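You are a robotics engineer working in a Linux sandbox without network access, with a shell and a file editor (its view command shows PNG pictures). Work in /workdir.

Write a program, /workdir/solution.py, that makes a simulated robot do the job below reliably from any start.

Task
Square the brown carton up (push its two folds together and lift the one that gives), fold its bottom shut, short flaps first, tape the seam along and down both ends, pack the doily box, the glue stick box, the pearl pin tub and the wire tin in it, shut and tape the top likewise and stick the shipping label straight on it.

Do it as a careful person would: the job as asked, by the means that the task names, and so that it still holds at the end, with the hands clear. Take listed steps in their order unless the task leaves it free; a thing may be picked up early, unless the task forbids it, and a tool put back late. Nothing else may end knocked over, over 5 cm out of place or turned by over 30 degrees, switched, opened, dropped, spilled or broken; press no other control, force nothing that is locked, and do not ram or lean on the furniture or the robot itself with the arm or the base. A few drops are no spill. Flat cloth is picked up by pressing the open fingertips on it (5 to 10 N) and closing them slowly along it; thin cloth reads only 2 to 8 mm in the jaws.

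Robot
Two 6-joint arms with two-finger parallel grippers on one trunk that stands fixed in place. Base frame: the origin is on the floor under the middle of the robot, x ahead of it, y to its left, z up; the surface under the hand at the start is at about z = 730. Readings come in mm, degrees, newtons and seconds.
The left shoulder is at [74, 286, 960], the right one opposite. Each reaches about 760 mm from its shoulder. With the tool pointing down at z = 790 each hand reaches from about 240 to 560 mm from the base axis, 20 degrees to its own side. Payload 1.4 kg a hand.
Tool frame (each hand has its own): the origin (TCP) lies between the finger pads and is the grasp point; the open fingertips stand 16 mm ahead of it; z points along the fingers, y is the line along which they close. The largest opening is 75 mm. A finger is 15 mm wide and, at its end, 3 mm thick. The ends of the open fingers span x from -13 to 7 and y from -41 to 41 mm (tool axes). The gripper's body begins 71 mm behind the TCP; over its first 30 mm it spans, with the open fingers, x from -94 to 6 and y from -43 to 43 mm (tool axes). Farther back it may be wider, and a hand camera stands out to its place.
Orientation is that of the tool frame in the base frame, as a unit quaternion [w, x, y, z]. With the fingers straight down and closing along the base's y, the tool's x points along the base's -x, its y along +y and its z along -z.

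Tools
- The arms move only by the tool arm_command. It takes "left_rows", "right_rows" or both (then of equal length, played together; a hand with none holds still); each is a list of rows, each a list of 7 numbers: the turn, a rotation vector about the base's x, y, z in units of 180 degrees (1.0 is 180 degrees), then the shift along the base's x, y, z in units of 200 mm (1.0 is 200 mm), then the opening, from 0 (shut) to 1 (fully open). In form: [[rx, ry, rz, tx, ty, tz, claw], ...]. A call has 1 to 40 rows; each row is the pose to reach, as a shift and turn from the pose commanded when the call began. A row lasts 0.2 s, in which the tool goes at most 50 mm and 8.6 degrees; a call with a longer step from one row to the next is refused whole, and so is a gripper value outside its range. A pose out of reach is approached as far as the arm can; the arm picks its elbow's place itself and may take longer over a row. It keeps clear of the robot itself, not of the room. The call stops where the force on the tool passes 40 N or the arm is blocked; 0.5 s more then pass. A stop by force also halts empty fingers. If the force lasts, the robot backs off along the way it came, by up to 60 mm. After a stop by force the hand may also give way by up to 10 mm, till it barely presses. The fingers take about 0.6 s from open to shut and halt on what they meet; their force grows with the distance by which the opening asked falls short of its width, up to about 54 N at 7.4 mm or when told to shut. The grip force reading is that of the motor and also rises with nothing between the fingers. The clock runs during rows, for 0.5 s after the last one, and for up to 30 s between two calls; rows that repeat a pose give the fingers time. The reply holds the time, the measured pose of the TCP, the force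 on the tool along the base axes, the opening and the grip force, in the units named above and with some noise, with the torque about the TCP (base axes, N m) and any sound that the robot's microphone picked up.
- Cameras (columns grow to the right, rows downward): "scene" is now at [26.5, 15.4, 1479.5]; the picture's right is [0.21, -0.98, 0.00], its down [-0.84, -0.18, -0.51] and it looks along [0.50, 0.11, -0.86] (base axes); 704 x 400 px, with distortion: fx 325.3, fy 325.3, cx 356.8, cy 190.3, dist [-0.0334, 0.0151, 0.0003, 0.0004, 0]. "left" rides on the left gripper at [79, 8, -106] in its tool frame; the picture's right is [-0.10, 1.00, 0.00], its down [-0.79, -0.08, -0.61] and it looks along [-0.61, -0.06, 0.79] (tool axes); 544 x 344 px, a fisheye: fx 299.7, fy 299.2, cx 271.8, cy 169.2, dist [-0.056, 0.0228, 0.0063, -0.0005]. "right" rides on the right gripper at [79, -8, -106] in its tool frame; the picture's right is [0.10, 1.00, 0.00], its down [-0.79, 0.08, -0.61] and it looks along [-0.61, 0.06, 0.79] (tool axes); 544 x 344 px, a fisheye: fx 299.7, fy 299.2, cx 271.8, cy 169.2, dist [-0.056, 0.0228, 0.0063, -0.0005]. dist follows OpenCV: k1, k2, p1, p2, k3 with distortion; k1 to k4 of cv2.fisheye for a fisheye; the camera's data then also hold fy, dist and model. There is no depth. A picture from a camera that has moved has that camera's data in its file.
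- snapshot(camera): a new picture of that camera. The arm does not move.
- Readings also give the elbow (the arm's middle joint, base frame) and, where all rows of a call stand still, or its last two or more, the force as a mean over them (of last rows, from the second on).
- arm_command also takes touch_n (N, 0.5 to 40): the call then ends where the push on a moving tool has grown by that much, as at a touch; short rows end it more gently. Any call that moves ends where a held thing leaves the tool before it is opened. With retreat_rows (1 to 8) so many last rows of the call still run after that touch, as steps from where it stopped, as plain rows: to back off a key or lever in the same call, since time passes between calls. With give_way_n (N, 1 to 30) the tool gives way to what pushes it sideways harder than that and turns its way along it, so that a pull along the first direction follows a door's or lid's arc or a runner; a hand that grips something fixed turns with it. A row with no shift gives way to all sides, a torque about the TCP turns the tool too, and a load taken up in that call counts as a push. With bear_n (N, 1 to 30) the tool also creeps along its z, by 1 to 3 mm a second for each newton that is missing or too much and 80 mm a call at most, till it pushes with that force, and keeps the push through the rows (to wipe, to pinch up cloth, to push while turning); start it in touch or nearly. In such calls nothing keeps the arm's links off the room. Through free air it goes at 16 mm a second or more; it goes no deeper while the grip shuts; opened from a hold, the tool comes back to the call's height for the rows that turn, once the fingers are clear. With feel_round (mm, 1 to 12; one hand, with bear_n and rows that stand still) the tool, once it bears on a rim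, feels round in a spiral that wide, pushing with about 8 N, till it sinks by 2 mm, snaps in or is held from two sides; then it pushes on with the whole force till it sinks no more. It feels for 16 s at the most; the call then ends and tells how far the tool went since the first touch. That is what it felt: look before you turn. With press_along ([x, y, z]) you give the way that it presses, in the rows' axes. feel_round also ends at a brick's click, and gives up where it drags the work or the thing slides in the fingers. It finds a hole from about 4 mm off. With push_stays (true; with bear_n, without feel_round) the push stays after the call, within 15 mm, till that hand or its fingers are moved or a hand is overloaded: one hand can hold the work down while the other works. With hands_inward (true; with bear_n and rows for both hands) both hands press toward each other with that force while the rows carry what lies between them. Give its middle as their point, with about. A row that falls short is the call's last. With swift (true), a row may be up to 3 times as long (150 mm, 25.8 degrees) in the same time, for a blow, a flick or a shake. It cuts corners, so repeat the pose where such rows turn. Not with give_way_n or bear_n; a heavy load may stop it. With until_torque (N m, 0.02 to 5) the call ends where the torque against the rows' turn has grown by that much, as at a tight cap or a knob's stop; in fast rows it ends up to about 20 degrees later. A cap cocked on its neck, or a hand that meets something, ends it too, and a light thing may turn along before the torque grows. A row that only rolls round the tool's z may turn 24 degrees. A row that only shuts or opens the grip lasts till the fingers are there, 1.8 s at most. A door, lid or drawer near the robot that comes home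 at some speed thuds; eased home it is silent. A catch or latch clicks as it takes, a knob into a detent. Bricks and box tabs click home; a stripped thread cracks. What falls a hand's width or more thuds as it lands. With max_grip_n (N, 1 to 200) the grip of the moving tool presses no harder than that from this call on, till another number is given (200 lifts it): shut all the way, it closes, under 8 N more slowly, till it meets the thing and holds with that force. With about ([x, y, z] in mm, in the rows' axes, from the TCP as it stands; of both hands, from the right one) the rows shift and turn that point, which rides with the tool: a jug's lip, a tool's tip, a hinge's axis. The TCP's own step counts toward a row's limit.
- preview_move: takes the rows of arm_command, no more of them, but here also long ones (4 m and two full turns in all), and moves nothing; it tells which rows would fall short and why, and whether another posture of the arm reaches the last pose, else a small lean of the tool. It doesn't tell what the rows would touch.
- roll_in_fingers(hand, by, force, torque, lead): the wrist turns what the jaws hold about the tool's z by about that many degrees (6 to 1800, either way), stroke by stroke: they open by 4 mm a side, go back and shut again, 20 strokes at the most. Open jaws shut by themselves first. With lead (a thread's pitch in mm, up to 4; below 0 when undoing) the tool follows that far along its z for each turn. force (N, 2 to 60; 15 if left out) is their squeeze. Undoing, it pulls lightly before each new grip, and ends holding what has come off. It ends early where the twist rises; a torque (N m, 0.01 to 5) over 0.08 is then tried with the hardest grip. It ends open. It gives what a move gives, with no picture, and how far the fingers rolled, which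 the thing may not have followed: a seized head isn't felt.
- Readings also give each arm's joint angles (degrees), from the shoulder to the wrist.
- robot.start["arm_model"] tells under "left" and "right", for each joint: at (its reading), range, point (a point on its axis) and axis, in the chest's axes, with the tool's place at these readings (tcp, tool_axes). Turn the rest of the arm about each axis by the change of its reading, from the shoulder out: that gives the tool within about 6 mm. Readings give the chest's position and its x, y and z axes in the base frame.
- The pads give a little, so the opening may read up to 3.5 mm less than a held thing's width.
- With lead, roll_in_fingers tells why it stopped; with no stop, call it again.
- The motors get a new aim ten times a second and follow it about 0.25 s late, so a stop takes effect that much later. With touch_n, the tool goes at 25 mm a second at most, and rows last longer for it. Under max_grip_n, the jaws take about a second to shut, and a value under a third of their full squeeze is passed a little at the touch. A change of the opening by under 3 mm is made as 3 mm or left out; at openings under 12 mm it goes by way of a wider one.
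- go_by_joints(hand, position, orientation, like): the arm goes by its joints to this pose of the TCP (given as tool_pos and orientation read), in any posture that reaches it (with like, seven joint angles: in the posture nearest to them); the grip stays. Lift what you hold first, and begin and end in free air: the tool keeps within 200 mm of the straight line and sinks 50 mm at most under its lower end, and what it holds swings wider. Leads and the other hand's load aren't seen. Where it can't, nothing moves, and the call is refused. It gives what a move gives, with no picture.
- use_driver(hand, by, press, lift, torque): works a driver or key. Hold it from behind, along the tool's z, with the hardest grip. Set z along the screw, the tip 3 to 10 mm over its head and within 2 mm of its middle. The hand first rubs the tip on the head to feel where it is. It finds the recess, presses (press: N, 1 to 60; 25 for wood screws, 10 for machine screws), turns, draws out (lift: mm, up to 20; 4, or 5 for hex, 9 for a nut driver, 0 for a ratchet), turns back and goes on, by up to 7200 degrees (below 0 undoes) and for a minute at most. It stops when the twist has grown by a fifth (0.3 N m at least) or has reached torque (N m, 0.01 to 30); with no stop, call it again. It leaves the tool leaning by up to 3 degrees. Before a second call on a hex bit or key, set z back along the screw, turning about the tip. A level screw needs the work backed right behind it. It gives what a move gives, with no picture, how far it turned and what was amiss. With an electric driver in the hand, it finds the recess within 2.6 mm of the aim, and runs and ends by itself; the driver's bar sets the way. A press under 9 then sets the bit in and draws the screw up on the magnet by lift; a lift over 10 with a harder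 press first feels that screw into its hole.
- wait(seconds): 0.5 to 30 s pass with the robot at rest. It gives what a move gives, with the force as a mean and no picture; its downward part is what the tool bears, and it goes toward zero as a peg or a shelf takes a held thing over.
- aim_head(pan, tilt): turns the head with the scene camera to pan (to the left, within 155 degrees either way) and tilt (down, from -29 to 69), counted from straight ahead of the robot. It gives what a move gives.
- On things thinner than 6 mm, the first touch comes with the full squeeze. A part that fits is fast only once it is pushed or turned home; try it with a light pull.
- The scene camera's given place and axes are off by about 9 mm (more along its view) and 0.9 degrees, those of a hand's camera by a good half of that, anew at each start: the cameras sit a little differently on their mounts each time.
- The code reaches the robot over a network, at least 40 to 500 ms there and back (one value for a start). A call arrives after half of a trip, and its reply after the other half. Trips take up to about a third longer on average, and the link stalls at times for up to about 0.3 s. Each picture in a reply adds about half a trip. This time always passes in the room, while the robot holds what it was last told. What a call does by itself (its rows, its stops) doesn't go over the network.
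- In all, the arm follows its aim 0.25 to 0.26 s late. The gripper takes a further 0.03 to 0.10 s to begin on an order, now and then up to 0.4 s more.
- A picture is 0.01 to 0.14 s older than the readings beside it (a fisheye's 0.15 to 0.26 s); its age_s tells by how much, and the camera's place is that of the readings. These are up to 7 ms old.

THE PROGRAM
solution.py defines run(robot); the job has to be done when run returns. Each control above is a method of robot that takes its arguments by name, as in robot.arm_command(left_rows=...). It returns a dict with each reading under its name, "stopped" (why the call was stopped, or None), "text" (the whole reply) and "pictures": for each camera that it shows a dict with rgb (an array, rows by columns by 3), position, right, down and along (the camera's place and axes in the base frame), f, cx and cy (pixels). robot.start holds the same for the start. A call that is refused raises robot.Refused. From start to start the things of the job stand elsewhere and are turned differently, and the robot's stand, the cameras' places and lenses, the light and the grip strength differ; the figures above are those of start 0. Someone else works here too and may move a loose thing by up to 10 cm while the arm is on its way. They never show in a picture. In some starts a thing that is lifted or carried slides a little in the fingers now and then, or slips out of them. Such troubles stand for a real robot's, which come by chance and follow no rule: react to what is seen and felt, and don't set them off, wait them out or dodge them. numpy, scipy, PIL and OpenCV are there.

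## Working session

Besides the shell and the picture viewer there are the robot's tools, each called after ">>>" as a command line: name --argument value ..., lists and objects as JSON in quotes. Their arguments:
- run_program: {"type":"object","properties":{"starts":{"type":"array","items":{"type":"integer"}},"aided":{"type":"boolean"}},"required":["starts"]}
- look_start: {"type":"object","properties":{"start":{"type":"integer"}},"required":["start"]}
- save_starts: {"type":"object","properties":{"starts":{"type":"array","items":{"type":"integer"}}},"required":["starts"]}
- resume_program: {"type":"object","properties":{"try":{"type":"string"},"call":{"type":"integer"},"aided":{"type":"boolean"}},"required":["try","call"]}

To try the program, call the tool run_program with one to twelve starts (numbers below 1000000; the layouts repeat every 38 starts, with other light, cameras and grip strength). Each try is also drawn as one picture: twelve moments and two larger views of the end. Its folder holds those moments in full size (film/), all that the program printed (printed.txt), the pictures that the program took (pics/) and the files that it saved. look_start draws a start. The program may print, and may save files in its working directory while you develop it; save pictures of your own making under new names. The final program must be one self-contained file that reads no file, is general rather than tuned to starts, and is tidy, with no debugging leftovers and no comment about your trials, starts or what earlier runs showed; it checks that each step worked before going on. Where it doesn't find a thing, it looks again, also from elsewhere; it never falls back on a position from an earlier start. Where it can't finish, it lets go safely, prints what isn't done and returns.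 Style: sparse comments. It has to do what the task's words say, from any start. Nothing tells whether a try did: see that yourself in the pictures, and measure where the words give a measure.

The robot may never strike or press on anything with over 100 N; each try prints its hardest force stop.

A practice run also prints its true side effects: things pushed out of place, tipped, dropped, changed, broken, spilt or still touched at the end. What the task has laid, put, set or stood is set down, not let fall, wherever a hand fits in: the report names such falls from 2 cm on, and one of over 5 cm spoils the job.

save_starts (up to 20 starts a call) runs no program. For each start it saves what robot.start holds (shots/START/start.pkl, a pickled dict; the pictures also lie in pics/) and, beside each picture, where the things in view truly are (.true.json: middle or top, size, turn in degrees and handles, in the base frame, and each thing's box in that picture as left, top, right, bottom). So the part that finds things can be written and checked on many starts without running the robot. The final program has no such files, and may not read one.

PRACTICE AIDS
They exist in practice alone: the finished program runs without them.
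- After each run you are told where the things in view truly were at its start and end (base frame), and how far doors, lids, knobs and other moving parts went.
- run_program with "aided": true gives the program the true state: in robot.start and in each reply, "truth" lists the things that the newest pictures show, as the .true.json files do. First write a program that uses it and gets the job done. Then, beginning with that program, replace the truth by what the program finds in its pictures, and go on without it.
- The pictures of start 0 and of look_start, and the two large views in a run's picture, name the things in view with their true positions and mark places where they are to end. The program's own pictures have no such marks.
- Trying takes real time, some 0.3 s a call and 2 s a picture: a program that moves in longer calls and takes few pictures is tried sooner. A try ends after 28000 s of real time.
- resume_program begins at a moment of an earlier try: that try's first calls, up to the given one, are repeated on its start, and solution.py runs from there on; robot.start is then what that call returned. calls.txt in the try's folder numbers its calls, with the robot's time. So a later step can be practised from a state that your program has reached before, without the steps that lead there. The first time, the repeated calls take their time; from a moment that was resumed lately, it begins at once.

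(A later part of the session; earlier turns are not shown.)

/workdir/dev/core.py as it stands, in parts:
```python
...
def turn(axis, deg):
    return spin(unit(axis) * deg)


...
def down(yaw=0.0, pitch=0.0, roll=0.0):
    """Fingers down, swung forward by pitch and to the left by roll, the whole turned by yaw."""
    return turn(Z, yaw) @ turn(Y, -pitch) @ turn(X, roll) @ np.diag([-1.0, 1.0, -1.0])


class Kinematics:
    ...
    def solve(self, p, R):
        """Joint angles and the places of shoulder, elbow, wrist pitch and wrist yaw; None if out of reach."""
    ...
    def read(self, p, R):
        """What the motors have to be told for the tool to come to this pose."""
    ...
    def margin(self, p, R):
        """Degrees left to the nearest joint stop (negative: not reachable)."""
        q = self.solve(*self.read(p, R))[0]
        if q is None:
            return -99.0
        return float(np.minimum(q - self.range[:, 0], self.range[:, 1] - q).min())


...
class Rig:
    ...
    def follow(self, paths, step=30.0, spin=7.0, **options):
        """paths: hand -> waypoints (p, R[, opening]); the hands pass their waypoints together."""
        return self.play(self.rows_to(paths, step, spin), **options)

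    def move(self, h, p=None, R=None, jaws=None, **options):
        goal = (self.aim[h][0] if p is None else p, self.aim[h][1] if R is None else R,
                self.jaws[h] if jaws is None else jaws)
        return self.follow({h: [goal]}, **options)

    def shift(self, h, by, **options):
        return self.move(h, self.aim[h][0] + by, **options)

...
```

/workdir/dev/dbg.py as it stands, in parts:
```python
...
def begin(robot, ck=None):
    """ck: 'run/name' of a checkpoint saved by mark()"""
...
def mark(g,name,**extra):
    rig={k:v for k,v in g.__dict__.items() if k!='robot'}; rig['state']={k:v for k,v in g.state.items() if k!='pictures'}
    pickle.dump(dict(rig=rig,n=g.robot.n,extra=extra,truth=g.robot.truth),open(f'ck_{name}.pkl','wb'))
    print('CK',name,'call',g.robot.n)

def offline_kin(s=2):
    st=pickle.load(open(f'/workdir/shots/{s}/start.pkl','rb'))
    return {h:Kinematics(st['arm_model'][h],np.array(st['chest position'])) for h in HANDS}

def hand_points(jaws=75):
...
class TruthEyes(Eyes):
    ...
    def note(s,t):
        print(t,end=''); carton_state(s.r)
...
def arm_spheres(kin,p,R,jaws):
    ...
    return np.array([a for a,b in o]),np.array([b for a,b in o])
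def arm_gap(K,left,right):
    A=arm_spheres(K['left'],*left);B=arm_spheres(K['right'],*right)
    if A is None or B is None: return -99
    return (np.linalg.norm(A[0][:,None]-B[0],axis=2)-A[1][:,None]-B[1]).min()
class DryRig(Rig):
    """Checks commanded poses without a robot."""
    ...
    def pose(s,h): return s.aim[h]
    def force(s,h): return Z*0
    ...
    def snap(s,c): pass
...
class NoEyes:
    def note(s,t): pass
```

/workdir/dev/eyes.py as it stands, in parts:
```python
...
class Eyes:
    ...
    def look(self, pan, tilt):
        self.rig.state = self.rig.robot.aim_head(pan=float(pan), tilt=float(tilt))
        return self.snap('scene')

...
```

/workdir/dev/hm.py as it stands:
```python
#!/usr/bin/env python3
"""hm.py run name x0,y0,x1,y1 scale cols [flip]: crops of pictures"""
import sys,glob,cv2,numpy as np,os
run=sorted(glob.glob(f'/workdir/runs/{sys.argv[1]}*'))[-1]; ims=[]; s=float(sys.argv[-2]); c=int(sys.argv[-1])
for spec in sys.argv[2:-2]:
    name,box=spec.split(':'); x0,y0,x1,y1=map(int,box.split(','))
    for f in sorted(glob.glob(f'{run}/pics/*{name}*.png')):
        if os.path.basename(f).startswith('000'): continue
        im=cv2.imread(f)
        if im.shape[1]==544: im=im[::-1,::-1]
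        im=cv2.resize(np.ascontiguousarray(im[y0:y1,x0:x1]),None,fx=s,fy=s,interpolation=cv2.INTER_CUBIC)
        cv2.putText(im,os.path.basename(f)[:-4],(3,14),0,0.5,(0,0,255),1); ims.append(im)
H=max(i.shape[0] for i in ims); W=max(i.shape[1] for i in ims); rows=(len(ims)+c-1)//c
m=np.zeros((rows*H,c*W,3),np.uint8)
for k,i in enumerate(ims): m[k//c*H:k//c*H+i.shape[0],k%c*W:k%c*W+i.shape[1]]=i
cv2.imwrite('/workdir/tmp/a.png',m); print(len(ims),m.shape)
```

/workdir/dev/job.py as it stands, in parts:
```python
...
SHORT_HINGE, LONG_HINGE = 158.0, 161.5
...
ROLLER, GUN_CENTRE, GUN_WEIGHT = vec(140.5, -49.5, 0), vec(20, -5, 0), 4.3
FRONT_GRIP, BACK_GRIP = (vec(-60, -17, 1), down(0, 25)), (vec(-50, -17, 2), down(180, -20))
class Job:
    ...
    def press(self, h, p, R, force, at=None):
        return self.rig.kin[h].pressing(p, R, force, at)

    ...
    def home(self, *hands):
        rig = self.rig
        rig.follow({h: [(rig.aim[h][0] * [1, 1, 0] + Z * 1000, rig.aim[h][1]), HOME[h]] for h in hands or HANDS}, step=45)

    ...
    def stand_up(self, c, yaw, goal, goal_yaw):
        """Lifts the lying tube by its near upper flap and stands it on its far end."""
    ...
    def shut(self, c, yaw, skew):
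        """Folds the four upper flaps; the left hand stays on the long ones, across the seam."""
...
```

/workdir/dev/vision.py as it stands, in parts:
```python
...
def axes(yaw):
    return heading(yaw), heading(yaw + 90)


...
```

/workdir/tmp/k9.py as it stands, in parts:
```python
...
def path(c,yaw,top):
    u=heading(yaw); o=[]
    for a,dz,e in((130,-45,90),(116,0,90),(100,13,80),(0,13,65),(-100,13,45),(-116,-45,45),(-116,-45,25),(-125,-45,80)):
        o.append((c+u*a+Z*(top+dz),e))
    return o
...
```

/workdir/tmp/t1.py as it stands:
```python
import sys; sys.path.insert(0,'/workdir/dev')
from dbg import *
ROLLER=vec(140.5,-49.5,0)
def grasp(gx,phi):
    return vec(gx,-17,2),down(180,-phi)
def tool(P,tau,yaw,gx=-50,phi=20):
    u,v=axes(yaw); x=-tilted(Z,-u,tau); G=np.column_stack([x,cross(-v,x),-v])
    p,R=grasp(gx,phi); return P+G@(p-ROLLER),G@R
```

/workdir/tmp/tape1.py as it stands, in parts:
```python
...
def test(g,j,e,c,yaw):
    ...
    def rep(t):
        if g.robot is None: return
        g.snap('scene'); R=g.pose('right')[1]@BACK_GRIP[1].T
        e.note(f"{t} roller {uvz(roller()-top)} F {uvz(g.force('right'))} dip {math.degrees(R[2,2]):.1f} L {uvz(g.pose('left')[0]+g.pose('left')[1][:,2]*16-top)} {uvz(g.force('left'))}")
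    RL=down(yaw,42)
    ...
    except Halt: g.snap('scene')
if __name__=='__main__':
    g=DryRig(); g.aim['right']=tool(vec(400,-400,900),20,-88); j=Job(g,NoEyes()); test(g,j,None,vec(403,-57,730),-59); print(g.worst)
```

>>> resume_program --try "runs/060_start2" --call 187 --aided true

```text
start 2: the program ran to its end; ended at 311 s after 17 calls; force stops 0; side effects: kit carton back bottom is still touched; kit carton front bottom is still touched; picture: runs/063_start2/film.png
truly, at the start (base frame, mm): brown carton middle [386.0, 0.0, 732.0], turned -88.0 degrees; doily box middle [496.0, 194.0, 746.0], turned -64.0 degrees; brown carton inside top [347.0, -1.0, 803.0], turned -88.0 degrees; glue stick box middle [346.0, 247.0, 741.0], turned -36.0 degrees; pearl pin tub middle [630.0, -142.0, 747.0], turned 127.0 degrees; wire tin middle [788.0, -315.0, 743.0], turned 159.0 degrees; shipping label middle [539.0, 330.0, 805.0], turned -91.0 degrees; doily ruffle middle [202.0, 558.0, 769.0], turned -16.0 degrees; doily ruffle middle [285.0, 574.0, 769.0], turned 31.0 degrees; doily ruffle middle [186.0, 643.0, 769.0], turned -157.0 degrees; doily ruffle middle [268.0, 659.0, 769.0], turned -110.0 degrees; ribbon bow middle [390.0, 595.0, 762.0], turned 101.0 degrees; teal tape gun middle [497.0, -400.0, 759.0], turned 16.0 degrees; pick board middle [277.0, 617.0, 743.0], turned -79.0 degrees; doily ruffle middle [351.0, 675.0, 769.0], turned -63.0 degrees; brown carton right bottom flap middle [315.0, -173.0, 734.0], turned to -0.0 degrees (shut 90.0, open 0.0)
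truly, at the end (base frame, mm): brown carton middle [345.0, -93.0, 846.0], turned -59.0 degrees; doily box middle [496.0, 194.0, 746.0], turned -64.0 degrees; brown carton inside top [406.0, -56.0, 886.0], turned -59.0 degrees; glue stick box middle [346.0, 247.0, 741.0], turned -36.0 degrees; pearl pin tub middle [630.0, -142.0, 747.0], turned 127.0 degrees; wire tin middle [788.0, -315.0, 743.0], turned 159.0 degrees; shipping label middle [539.0, 330.0, 805.0], turned -91.0 degrees; brown carton left bottom flap middle [372.0, -3.0, 888.0], turned to 90.0 degrees (shut 90.0, open 0.0); brown carton left wall middle [355.0, 29.0, 846.0], turned to 87.3 degrees (shut 90.0, open 0.0); brown carton front bottom flap middle [375.0, -74.0, 892.0], turned to 90.3 degrees (shut 90.0, open 0.0); brown carton back bottom flap middle [440.0, -42.0, 892.0], turned to 90.3 degrees (shut 90.0, open 0.0); brown carton back wall middle [471.0, -24.0, 846.0], turned to 92.7 degrees (shut 90.0, open 0.0); brown carton right bottom flap middle [444.0, -114.0, 888.0], turned to 90.2 degrees (shut 90.0, open 0.0); brown carton left top flap middle [355.0, 29.0, 769.0], turned to 0.0 degrees (shut 90.0, open 0.0); brown carton front top flap middle [344.0, -93.0, 765.0], turned to -0.9 degrees (shut 90.0, open 0.0); brown carton back top flap middle [469.0, -25.0, 765.0], turned to 3.0 degrees (shut 90.0, open 0.0)
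truly, parts that move: brown carton right bottom flap turns from 90 (shut) to 0 (open) degrees: -0 at the start, -0 to 90.2 on the way, 90.2 at the end; brown carton left bottom flap turns from 90 (shut) to 0 (open) degrees: 90 at the start, 90 to 90 on the way, 90 at the end; brown carton left wall turns from 90 (shut) to 0 (open) degrees: 87.3 at the start, 87.3 to 87.3 on the way, 87.3 at the end; brown carton front bottom flap turns from 90 (shut) to 0 (open) degrees: 90.3 at the start, 90.3 to 90.3 on the way, 90.3 at the end; brown carton back bottom flap turns from 90 (shut) to 0 (open) degrees: 90.3 at the start, 90.3 to 90.3 on the way, 90.3 at the end; brown carton back wall turns from 90 (shut) to 0 (open) degrees: 92.7 at the start, 92.7 to 92.7 on the way, 92.7 at the end; brown carton left top flap turns from 90 (shut) to 0 (open) degrees: 0 at the start, 0 to 0 on the way, 0 at the end; brown carton front top flap turns from 90 (shut) to 0 (open) degrees: -0.8 at the start, -1 to -0.8 on the way, -0.9 at the end
  #188 HEARD snap
gun hang [-2.3  0.   4.8] [-0.3  0.   0.1] [ 0.3 -0.2 -3.5] [-0.3, 0.13, -0.01]
```

```bash
cd /workdir; python3 dev/hm.py 063 2??_right:0,0,544,344 2??_scene:200,60,520,400 2 2; ls runs/063*/pics
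```

```text
4 (1376, 2176, 3)
228_scene.json
228_scene.png
231_scene.json
231_scene.png
243_right.json
243_right.png
246_scene.json
246_scene.png
```

View /workdir/tmp/a.png

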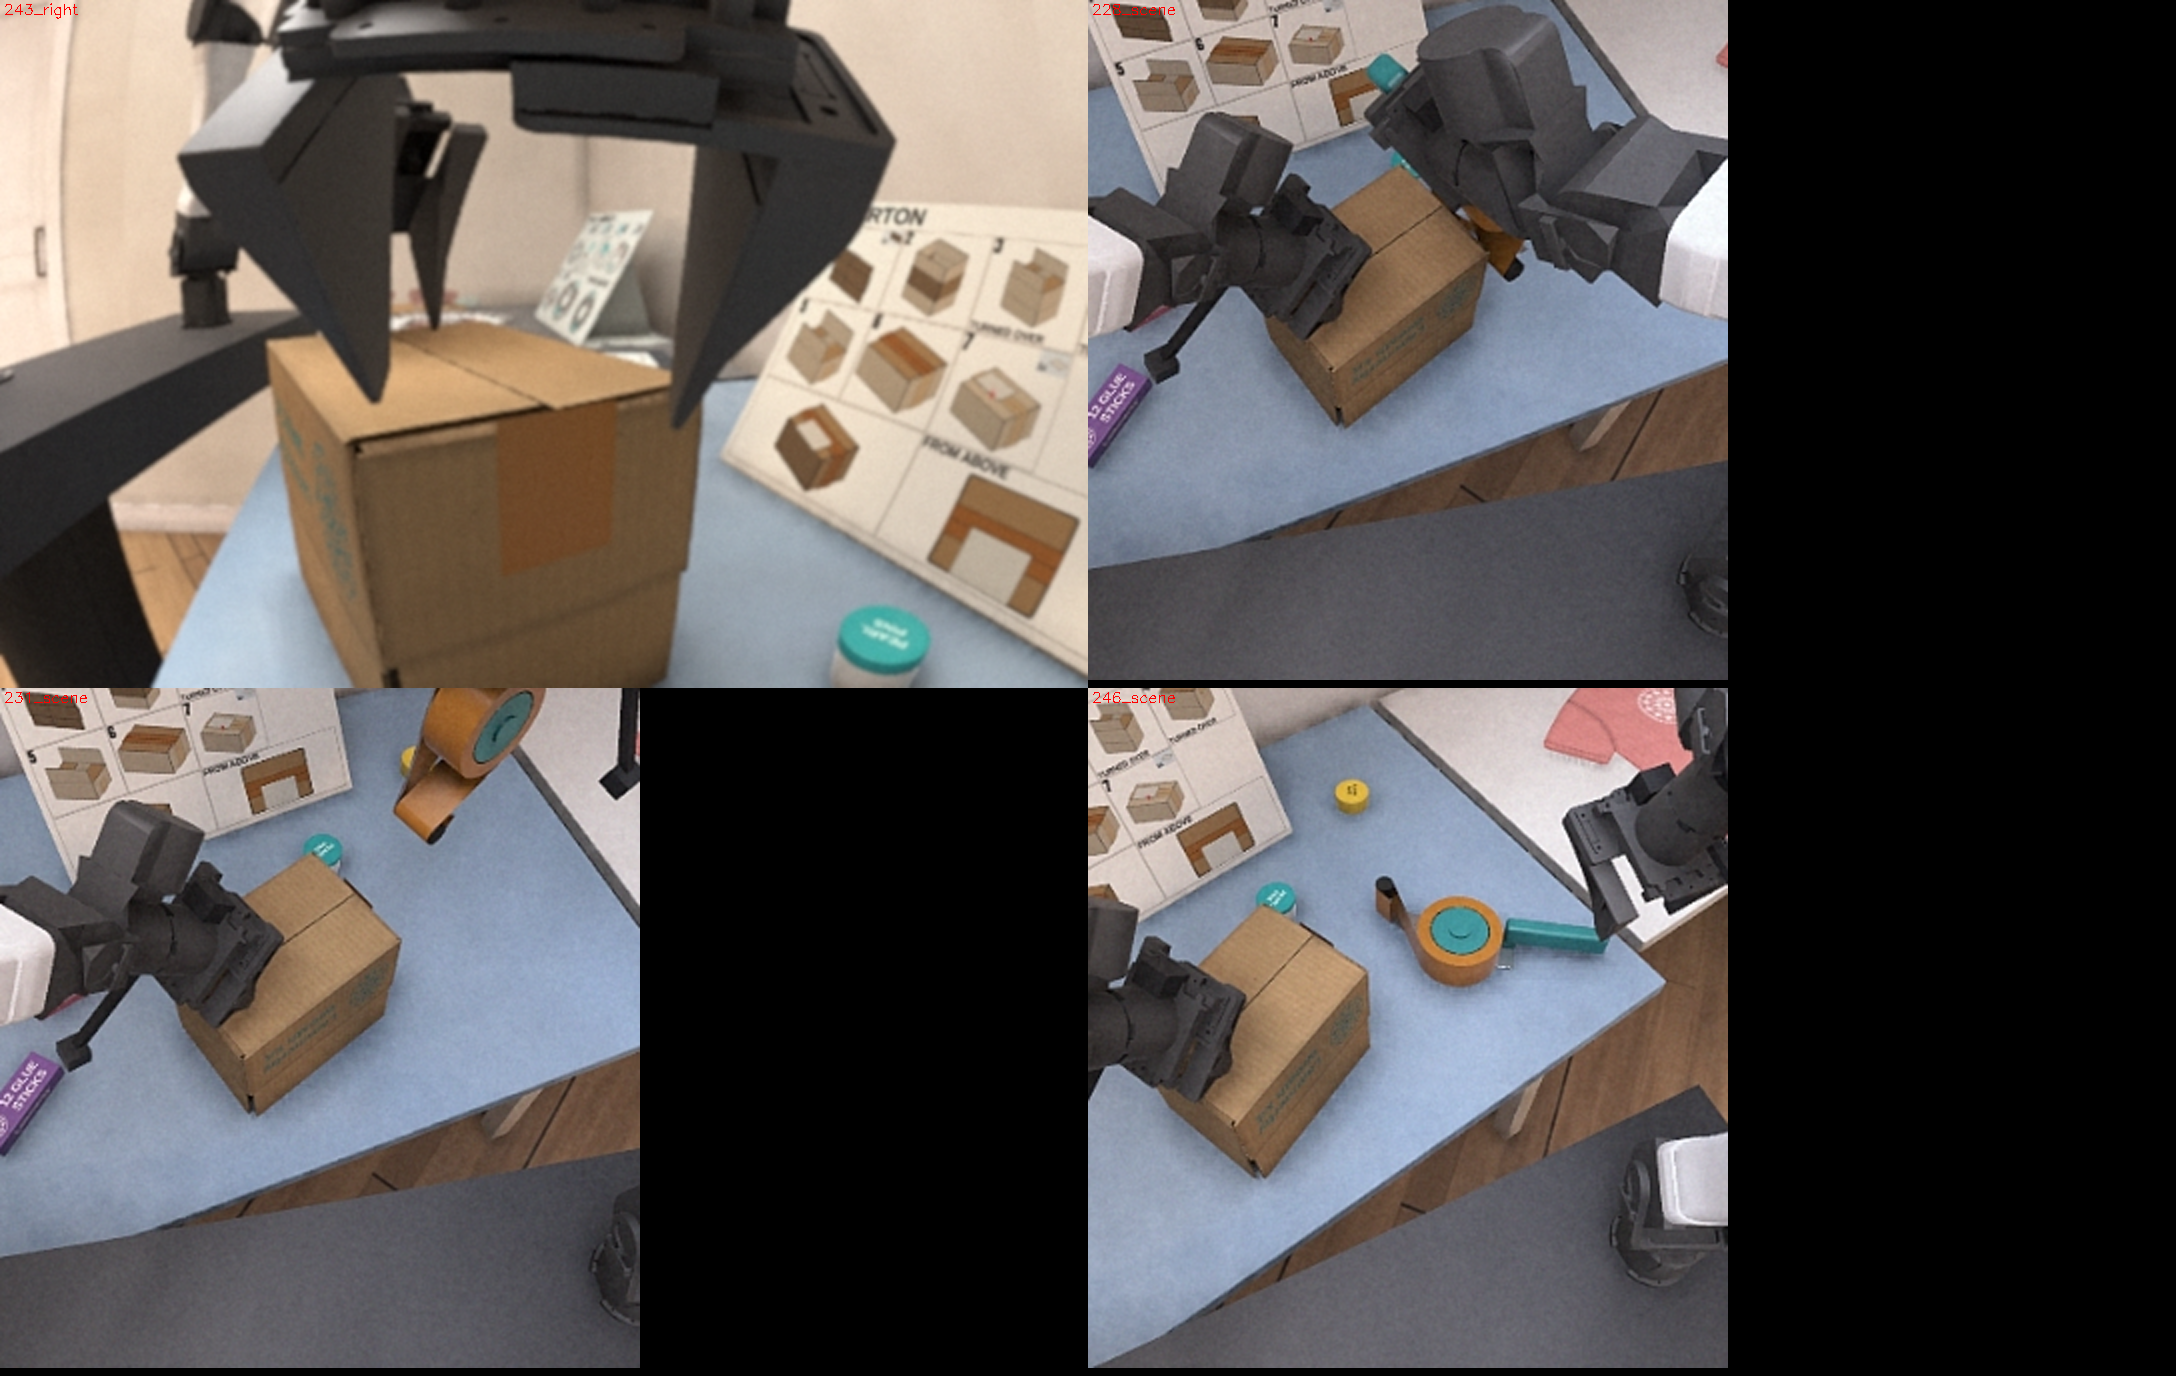

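```bash
cd /workdir; python3 - <<'E'
s=open('dev/dbg.py').read()
s=s.replace("""def arm_gap(K,left,right):
    A=arm_spheres(K['left'],*left);B=arm_spheres(K['right'],*right)
    if A is None or B is None: return -99
""","""GUN_SPHERES=np.array([(x,-17,0,17) for x in range(-145,-20,20)]+[(36.5+36*math.cos(a),10+36*math.sin(a),z,17) for a in np.arange(0,6.2,.785) for z in(-12,12)]+[(140.5,-49.5,z,13) for z in(-16,16)]+[(105,-30,z,13) for z in(-16,16)])
def arm_gap(K,left,right):
    A=arm_spheres(K['left'],*left);B=arm_spheres(K['right'],*right)
    if A is None or B is None: return -99
    if K['right'].load[0]>4:
        from job import BACK_GRIP
        B=np.vstack([B[0],right[0]+(GUN_SPHERES[:,:3]-BACK_GRIP[0])@BACK_GRIP[1]@right[1].T]),np.r_[B[1],GUN_SPHERES[:,3]]
""")
open('dev/dbg.py','w').write(s)
E
cat > solution.py <<'E'
import sys; sys.path.insert(0,'/workdir/dev'); sys.path.insert(0,'/workdir/tmp')
from dbg import *
from job import *
from t1 import tool
def test(g,j,e,c,yaw):
    u,v=axes(yaw); top=c+Z*(LONG_HINGE+BOARD/2)
    def roller():
        p,R=g.pose('right'); return p+R@BACK_GRIP[1].T@(ROLLER-BACK_GRIP[0])
    def uvz(d): return vec(d@u,d@v,d[2])
    def rep(t,snap=True):
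        if g.robot is None: return
        if snap: g.snap('scene')
        R=g.pose('right')[1]@BACK_GRIP[1].T
        e.note(f"{t} roller {uvz(roller()-top)} F {uvz(g.force('right'))} dip {math.degrees(R[2,2]):.1f} L {uvz(g.pose('left')[0]+g.pose('left')[1][:,2]*16-top)} {uvz(g.force('left'))}")
    RL=down(yaw,42)
    def left(up,F=Z*0,jaws=56):
        tip=top-u*65+Z*up
        return (*j.press('left',tip-RL[:,2]*16-RL[:,0]*7,RL,F,tip),jaws)
    RF=down(yaw,20,-30)
    def far(up,F=Z*0):
        tip=top-u*20+v*58+Z*up
        return (*j.press('left',tip-RF[:,2]*16,RF,F,tip),0)
    hold=[left]
    def right(a,z,tau,F=Z*0):
        Q=top+u*a+Z*z
        return j.press('right',*tool(Q,tau,yaw),F,Q)
    def both(*pts,step=6):
        g.follow({'right':[right(a,z,t,F) for a,z,t,F in pts],'left':[hold[0](0,-Z*18-u*(F@u)*0.8) for a,z,t,F in pts]},step=step)
    if g.robot is None: g.aim['left']=left(0)[:2]; g.aim['right']=right(130,-50,-10)
    both((116.5,-50,-10,0*Z),(116.5,-50,-10,-u*6)); rep('pressed',0)
    both((116.5,-15,-10,-u*6)); rep('-15',0)
    both((116.5,-5,-8,-u*2),(115,8,-3,0*Z),(107,18,3,0*Z),(92,18,8,0*Z)); rep('corner')
    both((88,13,10,0*Z),(88,13,10,-Z*6)); rep('down')
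    both((50,13,10,-Z*6-u*1)); rep('50',0)
    both((0,13,10,-Z*6-u*1)); rep('0')
    if g.robot: mark(g,'mid',c=c,yaw=yaw)
    g.follow({'left':[left(0),left(40),(left(60)[0]-u*20+v*60,down(yaw,30,-15),56),far(45)]},step=14); rep('left off')
    g.follow({'left':[far(8),far(0,-Z*18)]},step=8); rep('left far'); hold[0]=far
    both((-50,13,20,-Z*6-u*1),(-88,13,30,-Z*6-u*1)); rep('-88')
    both((-100,13,35,-Z*2),(-116,10,42,0*Z),(-122,-3,48,0*Z),(-120,-15,50,0*Z)); rep('corner2')
    both((-116.5,-15,50,u*6)); rep('wall',0)
    both((-116.5,-50,50,u*6)); rep('-50')
    if g.robot: mark(g,'end',c=c,yaw=yaw)
    for t in (42,35,28,20):
        both((-116.5,-50,t,u*4)); rep(t,0)
    both((-150,-50,20,0*u)); rep('off')
    both((-160,40,20,0*u)); rep('up')
def run(robot):
    robot,g,ex=begin(robot,'060/near'); robot.quiet=2; robot.strict=True
    e=TruthEyes(g); j=Job(g,e)
    try:
        test(g,j,e,ex['c'],ex['yaw'])
        g.shift('left',Z*100); g.move('right',*tool(vec(400,-300,1000),10,-70)); j.home('left'); e.look(0,60)
    except Halt: g.snap('scene')
if __name__=='__main__':
    g=DryRig(verbose=2); p,R=BACK_GRIP; g.kin['right'].load=GUN_WEIGHT,R.T@(GUN_CENTRE-p); g.aim['right']=tool(vec(400,-400,900),20,-88); j=Job(g,NoEyes()); test(g,j,None,vec(403,-57,730),-59)
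    g.shift('left',Z*100); g.move('right',*tool(vec(400,-300,1000),10,-70)); j.home('left'); print(g.worst)
E
python3 solution.py
```

```text
   both:28 < test:30 {'r': 47, 'l': 58} gap 118 plate 83
   both:28 < test:31 {'r': 47, 'l': 58} gap 104 plate 94
   both:28 < test:32 {'r': 48, 'l': 58} gap 112 plate 83
   both:28 < test:33 {'r': 58, 'l': 58} gap 108 plate 83
   both:28 < test:34 {'r': 58, 'l': 58} gap 67 plate 83
   both:28 < test:35 {'r': 58, 'l': 58} gap 20 plate 85
   test:37 < <module>:56 {'l': -99} gap -99 plate 90
   test:38 < <module>:56 {'l': -99} gap -99 plate 257
   both:28 < test:39 {'r': 42, 'l': -99} gap -99 plate 161
   both:28 < test:40 {'r': 21, 'l': -99} gap -99 plate 117
   both:28 < test:41 {'r': 15, 'l': -99} gap -99 plate 120
   both:28 < test:42 {'r': 15, 'l': -99} gap -99 plate 85
   both:28 < test:45 {'r': 16, 'l': -99} gap -99 plate 90
   both:28 < test:45 {'r': 23, 'l': -99} gap -99 plate 106
   both:28 < test:45 {'r': 27, 'l': -99} gap -99 plate 113
   both:28 < test:45 {'r': 33, 'l': -99} gap -99 plate 118
   both:28 < test:46 {'r': 39, 'l': -99} gap -99 plate 119
   both:28 < test:47 {'r': 39, 'l': -99} gap -99 plate 125
   <module>:57 {'l': -99} gap -99 plate 257
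   <module>:57 {'r': 41} gap -99 plate 213
   home:24 < <module>:57 {'l': -99} gap -99 plate 129
[-99.0, -99, np.float64(82.95315329407435)]
```

```bash
cd /workdir; cat > tmp/t3.py <<'E'
import sys; sys.path.insert(0,'/workdir/dev'); sys.path.insert(0,'/workdir/tmp')
from dbg import *
from job import *
from t1 import tool
import itertools
K=offline_kin(); p,R=BACK_GRIP; K['right'].load=GUN_WEIGHT,R.T@(GUN_CENTRE-p)
def spheres(right):
    B=arm_spheres(K['right'],*right,22)
    return np.vstack([B[0],right[0]+(GUN_SPHERES[:,:3]-BACK_GRIP[0])@BACK_GRIP[1]@right[1].T]),np.r_[B[1],GUN_SPHERES[:,3]]
for c,yaw in ((vec(400,-50,730),-58),(vec(380,-20,730),-58)):
  u,v=axes(yaw); top=c+Z*163
  S=[spheres(tool(top+u*a+Z*z,t,yaw)) for a,z,t in ((0,13,10),(-30,13,15),(-60,13,20),(-90,13,30),(-116,10,42),(-117,-20,50),(-117,-50,50),(-117,-50,35),(-117,-50,20))]
  B=np.vstack([s[0] for s in S]),np.concatenate([s[1] for s in S])
  out=[]
  for a,b,yh,pi,ro in itertools.product((-85,-60,-30),(55,62),(-60,-30,0,30,60,90),(0,15,30,45,60),(-45,-30,-15,0,15)):
    RF=turn(Z,yaw)@turn(Y,-pi)@turn(X,ro)@turn(Z,yh)@np.diag([-1.,1,-1])
    tip=top+u*a+v*b; P=tip-RF[:,2]*16
    m=K['left'].margin(P,RF)
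    if m<5: continue
    A=arm_spheres(K['left'],P,RF,0); gap=(np.linalg.norm(A[0][:,None]-B[0],axis=2)-A[1][:,None]-B[1]).min()
    H=P+hand_points(0)@RF.T; low=(H[np.abs(hand_points(0)[:,2]-16)>1][:,2]-top[2]).min()
    q=K['left'].solve(P,RF)[0]
    if low>3: out.append((round(min(gap,m*1.5)),round(gap),round(m),round(q[2]),round(low),a,b,yh,pi,ro))
  out.sort(reverse=True); print(c,yaw); [print(o) for o in out[:14]]
E
python3 tmp/t3.py
```

```text
[400. -50. 730.] -58
(8, 8, 36, 89, 6, -85, 62, 60, 45, -30)
(6, 6, 36, 91, 6, -85, 55, 60, 45, -30)
(4, 4, 36, 90, 8, -85, 62, 30, 45, -30)
(3, 3, 37, 94, 8, -85, 62, 0, 45, -30)
(3, 3, 37, 92, 8, -85, 55, 30, 45, -30)
(2, 2, 37, 84, 6, -60, 62, 60, 45, -30)
(-1, -1, 48, 107, 11, -85, 62, 60, 45, -15)
(-1, -1, 26, 75, 6, -85, 55, 60, 30, -30)
(-2, -2, 37, 96, 8, -85, 55, 0, 45, -30)
(-2, -2, 37, 86, 6, -60, 55, 60, 45, -30)
(-2, -2, 25, 73, 6, -85, 62, 60, 30, -30)
(-3, -3, 49, 107, 12, -85, 62, 30, 45, -15)
(-4, -4, 37, 101, 7, -85, 62, -30, 45, -30)
(-4, -4, 24, 73, 14, -85, 62, 30, 30, -30)
[380. -20. 730.] -58
(4, 4, 36, 96, 6, -85, 62, 60, 45, -30)
(3, 3, 36, 101, 8, -85, 62, 0, 45, -30)
(1, 1, 36, 98, 6, -85, 55, 60, 45, -30)
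(0, 0, 36, 97, 8, -85, 62, 30, 45, -30)
(0, 0, 36, 92, 6, -60, 62, 60, 45, -30)
(-1, -1, 36, 99, 8, -85, 55, 30, 45, -30)
(-2, -2, 44, 98, 19, -85, 62, 30, 30, -15)
(-2, -2, 36, 103, 8, -85, 55, 0, 45, -30)
(-2, -2, 31, 94, 18, -85, 55, -30, 30, -30)
(-3, -3, 36, 94, 6, -60, 55, 60, 45, -30)
(-4, -4, 29, 92, 18, -85, 62, -30, 30, -30)
(-4, -4, 27, 85, 6, -85, 55, 60, 30, -30)
(-4, -4, 27, 84, 14, -85, 55, 30, 30, -30)
(-5, -5, 45, 99, 19, -85, 55, 30, 30, -15)
```

```bash
cd /workdir; cat > tmp/t3.py <<'E'
import sys; sys.path.insert(0,'/workdir/dev'); sys.path.insert(0,'/workdir/tmp')
from dbg import *
from job import *
from t1 import tool
import itertools
K=offline_kin(); p,R=BACK_GRIP; K['right'].load=GUN_WEIGHT,R.T@(GUN_CENTRE-p)
def spheres(right):
    B=arm_spheres(K['right'],*right,22)
    return np.vstack([B[0],right[0]+(GUN_SPHERES[:,:3]-BACK_GRIP[0])@BACK_GRIP[1]@right[1].T]),np.r_[B[1],GUN_SPHERES[:,3]]
HP=hand_points(0); up=np.abs(HP[:,2]-16)>1
for cx,cy,yaw in itertools.product((400,440,480),(-50,0,50),(-58,-45,-30)):
 c=vec(cx,cy,730); line=f'{cx} {cy} {yaw}: '
 for level in (163,96):
  u,v=axes(yaw); top=c+Z*level
  P=[tool(top+u*a+Z*z,t,yaw) for a,z,t in ((0,13,10),(-30,13,20),(-60,13,30),(-90,13,40),(-116,10,45),(-117,-20,45),(-117,-50,45),(-117,-50,30))]
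  P0=[tool(top+u*a+Z*z,t,yaw) for a,z,t in ((135,-50,-10),(116,10,0))]
  mr=min(K['right'].margin(*w) for w in P+P0)
  if mr<5: line+=f' | mr {mr:.0f}'; continue
  S=[spheres(w) for w in P]
  B=np.vstack([s[0] for s in S]),np.concatenate([s[1] for s in S])
  pl=(np.maximum(B[0][:,0]-160,B[0][:,2]-862)-B[1]).min()
  out=[]
  for a,b,yh,pi,ro in itertools.product((-85,-45),(60,),(0,45,90),(15,30,45),(-45,-30,-15)):
    RF=turn(Z,yaw)@turn(Y,-pi)@turn(X,ro)@turn(Z,yh)@np.diag([-1.,1,-1])
    tip=top+u*a+v*b; Q=tip-RF[:,2]*16
    m=K['left'].margin(Q,RF)
    if m<5: continue
    A=arm_spheres(K['left'],Q,RF,0); gap=(np.linalg.norm(A[0][:,None]-B[0],axis=2)-A[1][:,None]-B[1]).min()
    low=((Q+HP@RF.T)[up][:,2]-top[2]).min()
    if low>3: out.append((round(min(gap,m*2)),round(gap),round(m),a,yh,pi,ro))
  out.sort(reverse=True); line+=f' | mr {mr:.0f} pl {pl:.0f} {out[0][1:] if out else None}'
 print(line)
E
python3 tmp/t3.py
```

```text
400 -50 -58:  | mr 25 pl 99 (5, 37, -85, 0, 45, -30) | mr 25 pl 32 (28, 36, -85, 45, 45, -30)
400 -50 -45:  | mr 33 pl 84 (31, 27, -45, 0, 30, -45) | mr 33 pl 32 (31, 36, -45, 0, 30, -45)
400 -50 -30:  | mr 30 pl 66 (31, 39, -45, 0, 30, -45) | mr 26 pl 32 (31, 41, -45, 0, 15, -45)
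400 0 -58:  | mr 24 pl 99 (-3, 36, -85, 0, 45, -30) | mr 24 pl 32 (24, 35, -85, 45, 45, -30)
400 0 -45:  | mr 33 pl 84 (29, 39, -45, 45, 45, -30) | mr 33 pl 32 (31, 32, -45, 0, 30, -45)
400 0 -30:  | mr 36 pl 66 (31, 37, -45, 0, 30, -45) | mr 36 pl 32 (31, 41, -45, 0, 15, -45)
400 50 -58:  | mr 23 pl 99 (-13, 27, -85, 0, 45, -30) | mr 23 pl 32 (15, 36, -85, 0, 45, -30)
400 50 -45:  | mr 32 pl 84 (19, 36, -85, 45, 45, -30) | mr 32 pl 32 (31, 24, -45, 0, 30, -45)
400 50 -30:  | mr 41 pl 66 (31, 36, -45, 0, 30, -45) | mr 41 pl 32 (31, 36, -45, 0, 30, -45)
440 -50 -58:  | mr 29 pl 99 (-8, 37, -85, 0, 45, -30) | mr 29 pl 36 (15, 37, -85, 0, 45, -30)
440 -50 -45:  | mr 39 pl 99 (30, 21, -85, 0, 30, -45) | mr 39 pl 32 (31, 28, -45, 0, 30, -45)
440 -50 -30:  | mr 30 pl 97 (31, 38, -45, 0, 30, -45) | mr 27 pl 32 (31, 38, -45, 0, 30, -45)
440 0 -58:  | mr 28 pl 99 (-19, 37, -85, 90, 30, -15) | mr 28 pl 36 (8, 35, -85, 45, 45, -30)
440 0 -45:  | mr 38 pl 99 (26, 38, -85, 45, 45, -30) | mr 38 pl 32 (30, 44, -45, 45, 30, -30)
440 0 -30:  | mr 35 pl 97 (31, 37, -45, 0, 30, -45) | mr 35 pl 32 (31, 37, -45, 0, 30, -45)
440 50 -58:  | mr 27 pl 99 (-22, 21, -85, 0, 45, -30) | mr 27 pl 36 (2, 34, -85, 0, 45, -30)
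440 50 -45:  | mr 37 pl 99 (10, 37, -85, 0, 45, -30) | mr 37 pl 32 (28, 42, -85, 0, 30, -30)
440 50 -30:  | mr 40 pl 97 (31, 34, -45, 0, 30, -45) | mr 40 pl 32 (31, 36, -45, 0, 30, -45)
480 -50 -58:  | mr 34 pl 99 (-16, 25, -85, 45, 45, -30) | mr 34 pl 76 (1, 36, -85, 0, 45, -30)
480 -50 -45:  | mr 41 pl 99 (28, 40, -85, 45, 45, -30) | mr 41 pl 59 (29, 42, -45, 0, 45, -30)
480 -50 -30:  | mr 30 pl 99 (31, 38, -45, 0, 30, -45) | mr 29 pl 56 (31, 38, -45, 0, 30, -45)
480 0 -58:  | mr 32 pl 99 (-28, 46, -45, 45, 45, -15) | mr 32 pl 76 (-2, 45, -85, 45, 45, -15)
480 0 -45:  | mr 43 pl 99 (15, 37, -85, 45, 45, -30) | mr 43 pl 59 (28, 39, -85, 45, 30, -30)
480 0 -30:  | mr 35 pl 99 (31, 35, -45, 0, 30, -45) | mr 35 pl 56 (31, 36, -45, 0, 30, -45)
480 50 -58:  | mr 31 pl 99 (-28, 42, -85, 45, 45, -15) | mr 31 pl 76 (-14, 45, -45, 0, 45, -15)
480 50 -45:  | mr 42 pl 99 (-1, 36, -85, 0, 45, -30) | mr 42 pl 59 (28, 36, -85, 45, 45, -30)
480 50 -30:  | mr 35 pl 99 (31, 27, -45, 0, 30, -45) | mr 39 pl 56 (31, 36, -45, 0, 30, -45)
```

```bash
cd /workdir; cat > tmp/d1.py <<'E'
import sys,io,contextlib; sys.path.insert(0,'/workdir/dev')
from dbg import *
import job
from job import *
import itertools
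for cx,cy,yaw in itertools.product((370,400,420),(-80,-50,-20),(-58,-48,-42,-35)):
    c=vec(cx,cy,730); o=[]
    for lv in (0,-67):
        g=DryRig(verbose=0); j=Job(g,NoEyes())
        with contextlib.redirect_stdout(io.StringIO()): j.shut(c+Z*lv,yaw,80)
        o.append([round(x) for x in g.worst])
    g=DryRig(verbose=0); j=Job(g,NoEyes())
    with contextlib.redirect_stdout(io.StringIO()): j.stand_up(vec(380,-20,730),-88,c,yaw)
    print(cx,cy,yaw,o,[round(x) for x in g.worst])
E
python3 tmp/d1.py
```

```text
370 -80 -58 [[8, 8, 14], [4, 8, -21]] [22, 167, 15]
370 -80 -48 [[7, -2, 23], [3, -2, -20]] [21, 153, 15]
370 -80 -42 [[4, -6, 32], [5, -6, -16]] [17, 146, 15]
370 -80 -35 [[-2, -8, 45], [2, -8, -9]] [11, 138, 15]
370 -50 -58 [[8, 11, 16], [8, 11, -20]] [25, 198, 15]
370 -50 -48 [[6, -1, 24], [6, -1, -20]] [26, 183, 15]
370 -50 -42 [[5, -5, 32], [7, -5, -17]] [24, 175, 15]
370 -50 -35 [[2, -8, 45], [4, -8, -10]] [20, 167, 15]
370 -20 -58 [[7, 15, 17], [7, 15, -23]] [28, 226, 15]
370 -20 -48 [[5, 2, 25], [9, 2, -20]] [28, 210, 15]
370 -20 -42 [[4, -3, 33], [9, -3, -17]] [28, 202, 15]
370 -20 -35 [[3, -7, 42], [7, -7, -10]] [25, 193, 15]
400 -80 -58 [[6, 12, 34], [7, 12, -8]] [14, 176, 15]
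400 -80 -48 [[5, 0, 40], [8, 0, -8]] [16, 163, 15]
400 -80 -42 [[3, -4, 44], [10, -4, -4]] [12, 157, 15]
400 -80 -35 [[-99, -99, 47], [6, -8, 3]] [-99, -99, 15]
400 -50 -58 [[6, 15, 31], [11, 15, -8]] [20, 206, 15]
400 -50 -48 [[4, 2, 37], [10, 2, -8]] [23, 191, 15]
400 -50 -42 [[2, -3, 41], [12, -3, -5]] [21, 183, 15]
400 -50 -35 [[-99, -99, 45], [9, -7, 2]] [17, 175, 15]
400 -20 -58 [[5, 19, 29], [13, 19, -8]] [23, 232, 15]
400 -20 -48 [[3, 5, 34], [13, 5, -9]] [27, 216, 15]
400 -20 -42 [[1, -1, 38], [14, -1, -6]] [26, 208, 15]
400 -20 -35 [[-99, -99, 42], [12, -6, 1]] [23, 199, 15]
420 -80 -58 [[5, 14, 34], [10, 14, 11]] [-99, -99, 15]
420 -80 -48 [[3, 2, 40], [11, 2, 12]] [7, 164, 15]
420 -80 -42 [[-99, -99, 44], [14, -3, 15]] [-99, -99, 15]
420 -80 -35 [[-99, -99, 47], [8, -7, 23]] [-99, -99, 15]
420 -50 -58 [[4, 18, 31], [14, 18, 11]] [14, 206, 15]
420 -50 -48 [[2, 4, 37], [13, 4, 11]] [20, 194, 15]
420 -50 -42 [[-99, -99, 41], [15, -2, 15]] [18, 188, 15]
420 -50 -35 [[-99, -99, 45], [11, -6, 21]] [13, 181, 15]
420 -20 -58 [[3, 22, 30], [16, 22, 11]] [19, 234, 15]
420 -20 -48 [[0, 7, 34], [16, 7, 11]] [24, 221, 15]
420 -20 -42 [[-99, -99, 38], [14, 0, 14]] [24, 213, 15]
420 -20 -35 [[-99, -99, 42], [4, -5, 21]] [21, 204, 15]
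```

```bash
cd /workdir; python3 - <<'E'
s=open('solution.py').read()
s=s.replace("RF=down(yaw,20,-30)","RF=down(yaw,45,-32)@turn(Z,-45)").replace("tip=top-u*20+v*58+Z*up","tip=top-u*75+v*60+Z*up")
s=s.replace("(left(60)[0]-u*20+v*60,down(yaw,30,-15),56),far(45)","far(45)")
open('solution.py','w').write(s)
E
python3 solution.py
```

```text
   both:28 < test:30 {'r': 47, 'l': 58} gap 118 plate 83
   both:28 < test:31 {'r': 47, 'l': 58} gap 104 plate 94
   both:28 < test:32 {'r': 48, 'l': 58} gap 112 plate 83
   both:28 < test:33 {'r': 58, 'l': 58} gap 108 plate 83
   both:28 < test:34 {'r': 58, 'l': 58} gap 67 plate 83
   both:28 < test:35 {'r': 58, 'l': 58} gap 20 plate 85
   test:37 < <module>:56 {'l': 30} gap 0 plate 90
   test:38 < <module>:56 {'l': 31} gap 91 plate 181
   both:28 < test:39 {'r': 42, 'l': 40} gap 46 plate 161
   both:28 < test:40 {'r': 21, 'l': 40} gap 1 plate 117
   both:28 < test:41 {'r': 15, 'l': 37} gap 23 plate 120
   both:28 < test:42 {'r': 15, 'l': 37} gap 35 plate 85
   both:28 < test:45 {'r': 16, 'l': 37} gap 39 plate 90
   both:28 < test:45 {'r': 23, 'l': 38} gap 38 plate 106
   both:28 < test:45 {'r': 27, 'l': 38} gap 41 plate 113
   both:28 < test:45 {'r': 33, 'l': 38} gap 52 plate 118
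   both:28 < test:46 {'r': 39, 'l': 38} gap 42 plate 119
   both:28 < test:47 {'r': 39, 'l': 40} gap 34 plate 125
   <module>:57 {'l': 20} gap 36 plate 186
   <module>:57 {'r': 41} gap 58 plate 213
   home:24 < <module>:57 {'l': 8} gap 337 plate 129
[8.251681343784867, np.float64(-0.40490530094795574), np.float64(82.95315329407435)]
```

```bash
cd /workdir; sed -i 's/\[left(0),left(40),far(45)\]/[left(0),left(25),(left(50)[0]-u*30+v*30,RL,56),far(45)]/' solution.py; python3 solution.py | sed -n 7,8p
```

```text
   test:37 < <module>:56 {'l': 30} gap 9 plate 90
   test:38 < <module>:56 {'l': 31} gap 91 plate 181
```

>>> resume_program --try "runs/060_start2" --call 174 --aided true

```text
start 2: the program ran to its end; ended at 295 s after 17 calls; force stops 0; side effects: kit carton back bottom is still touched; kit tape gun is still touched; picture: runs/064_start2/film.png
truly, at the start (base frame, mm): brown carton middle [386.0, 0.0, 732.0], turned -88.0 degrees; doily box middle [496.0, 194.0, 746.0], turned -64.0 degrees; brown carton inside top [347.0, -1.0, 803.0], turned -88.0 degrees; glue stick box middle [346.0, 247.0, 741.0], turned -36.0 degrees; pearl pin tub middle [630.0, -142.0, 747.0], turned 127.0 degrees; wire tin middle [788.0, -315.0, 743.0], turned 159.0 degrees; shipping label middle [539.0, 330.0, 805.0], turned -91.0 degrees; doily ruffle middle [202.0, 558.0, 769.0], turned -16.0 degrees; doily ruffle middle [285.0, 574.0, 769.0], turned 31.0 degrees; doily ruffle middle [186.0, 643.0, 769.0], turned -157.0 degrees; doily ruffle middle [268.0, 659.0, 769.0], turned -110.0 degrees; ribbon bow middle [390.0, 595.0, 762.0], turned 101.0 degrees; teal tape gun middle [497.0, -400.0, 759.0], turned 16.0 degrees; pick board middle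 [277.0, 617.0, 743.0], turned -79.0 degrees; doily ruffle middle [351.0, 675.0, 769.0], turned -63.0 degrees; brown carton right bottom flap middle [315.0, -173.0, 734.0], turned to -0.0 degrees (shut 90.0, open 0.0)
truly, at the end (base frame, mm): brown carton middle [341.0, -95.0, 846.0], turned -59.0 degrees; doily box middle [496.0, 194.0, 746.0], turned -64.0 degrees; brown carton inside top [402.0, -57.0, 886.0], turned -59.0 degrees; glue stick box middle [346.0, 247.0, 741.0], turned -36.0 degrees; pearl pin tub middle [630.0, -142.0, 747.0], turned 127.0 degrees; wire tin middle [788.0, -315.0, 743.0], turned 159.0 degrees; shipping label middle [539.0, 330.0, 805.0], turned -91.0 degrees; brown carton left bottom flap middle [368.0, -4.0, 888.0], turned to 90.0 degrees (shut 90.0, open 0.0); teal tape gun middle [324.0, 59.0, 1045.0], turned -62.0 degrees; brown carton left wall middle [351.0, 27.0, 846.0], turned to 87.2 degrees (shut 90.0, open 0.0); brown carton back bottom flap middle [437.0, -44.0, 892.0], turned to 90.3 degrees (shut 90.0, open 0.0); brown carton back wall middle [467.0, -26.0, 846.0], turned to 92.8 degrees (shut 90.0, open 0.0); brown carton front bottom flap middle [372.0, -76.0, 892.0], turned to 90.3 degrees (shut 90.0, open 0.0); brown carton left top flap middle [351.0, 27.0, 769.0], turned to 0.0 degrees (shut 90.0, open 0.0); brown carton back top flap middle [467.0, -26.0, 765.0], turned to -0.3 degrees (shut 90.0, open 0.0); brown carton right bottom flap middle [440.0, -116.0, 888.0], turned to 90.2 degrees (shut 90.0, open 0.0)
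truly, parts that move: brown carton right bottom flap turns from 90 (shut) to 0 (open) degrees: -0 at the start, -0 to 90.2 on the way, 90.2 at the end; brown carton front bottom flap turns from 90 (shut) to 0 (open) degrees: 52.5 at the start, 52.5 to 90.4 on the way, 90.3 at the end; brown carton back bottom flap turns from 90 (shut) to 0 (open) degrees: 50.3 at the start, 50.3 to 90.4 on the way, 90.3 at the end; brown carton right wall turns from 90 (shut) to 0 (open) degrees: 87.3 at the start, 87.3 to 87.3 on the way, 87.3 at the end; brown carton left bottom flap turns from 90 (shut) to 0 (open) degrees: 88.6 at the start, 88.6 to 90 on the way, 90 at the end; brown carton left wall turns from 90 (shut) to 0 (open) degrees: 87.3 at the start, 87.2 to 87.3 on the way, 87.2 at the end; brown carton back wall turns from 90 (shut) to 0 (open) degrees: 92.7 at the start, 92.7 to 92.8 on the way, 92.8 at the end; brown carton left top flap turns from 90 (shut) to 0 (open) degrees: 0 at the start, 0 to 0 on the way, 0 at the end
pressed roller [106.9  -7.5 -48.8] F [ 9.1  0.5 -2.3] dip 0.7 L [-68.2  -1.6  -3.5] [-10.3  -1.   27. ]   T c[344, -93, 846] y-59 t90 bbf=90 fbf=90 lbf=90 lw=87 rbf=90
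  #176 HEARD rip
-15 roller [105.9  -7.9 -15.3] F [ 7.7 -1.6 -6.1] dip 1.3 L [-68.2  -1.6  -3.5] [-10.5   0.   27.3]   T c[344, -93, 846] y-59 t90 bbf=90 fbf=90 lbf=90 lw=87 rbf=90
corner roller [87.4 -6.1 19.1] F [ 0.9  2.4 -2.4] dip 0.2 L [-72.2  -1.6  -6.9] [-6.3 -0.2 25.3]   T c[344, -93, 846] y-59 t90 bbf=90 fbf=90 lbf=90 lw=87 rbf=90
  #179 HEARD rip
down roller [83.4 -7.  10.3] F [-0.1  0.4  4.9] dip 0.5 L [-72.1  -1.3  -6.8] [-5.  -0.  26.5]   T c[344, -93, 846] y-59 t90 bbf=90 fbf=90 lbf=90 lw=87 rbf=90
  #181 HEARD rip, rip
50 roller [40.7 -5.3 10.5] F [0.5 1.4 3.2] dip 0.4 L [-71.8  -1.3  -6.9] [-7.1 -2.4 26.3]   T c[344, -93, 846] y-59 t90 bbf=90 fbf=90 lbf=90 lw=87 rbf=90
  #182 HEARD rip, rip
0 roller [-7.9 -4.3 10.8] F [ 1.5 -2.   0.6] dip 0.5 L [-71.7  -1.2  -6.9] [-8.2 -1.6 27.2]   T c[344, -93, 846] y-59 t90 bbf=90 fbf=90 lbf=90 lw=87 rbf=90
CK mid call 183
left off roller [-9.2 -4.1 11.2] F [0.1 0.6 2. ] dip 0.4 L [-74.7  59.6  45.8] [-3.2 -4.  -0.3]   T c[344, -93, 846] y-59 t90 bbf=90 btf=2 fbf=90 lbf=90 lw=87 rbf=90
left far roller [-8.9 -4.2 10.9] F [ 0.5 -0.1  2.9] dip 0.5 L [-79.4  58.5  -4.8] [ 0.2  1.1 24.7]   T c[343, -94, 846] y-59 t90 bbf=90 fbf=90 lbf=90 lw=87 rbf=90
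  #188 HEARD rip, rip, rip, rip
-88 roller [-103.5    1.2   11.3] F [ 1.8 -0.9  3.1] dip -0.8 L [-78.4  56.4  -3.4] [ 0.1  1.9 23.6]   T c[340, -95, 846] y-59 t90 bbf=90 fbf=90 lbf=90 lw=87 rbf=90
  #190 arm_  L [420.7  49.3 896.6] F[-0.3 -1.2 22.4] o0.0 g43.3 R [ 292.4  106.2 1077.3] F[ 4.2 -7.7 -4.7] o21.9 g55.8   {'right hand out of reach, approached as far as the arm can': 'row 10 (row 10: the arm would meet the other arm; short by 8.0 mm and 2.0 degrees)', 'the left forearm leant on something, up to 8 N': ''}
```

```bash
cd /workdir; python3 dev/hm.py 064 scene:220,60,480,280 1.7 4
```

```text
8 (748, 1768, 3)
```

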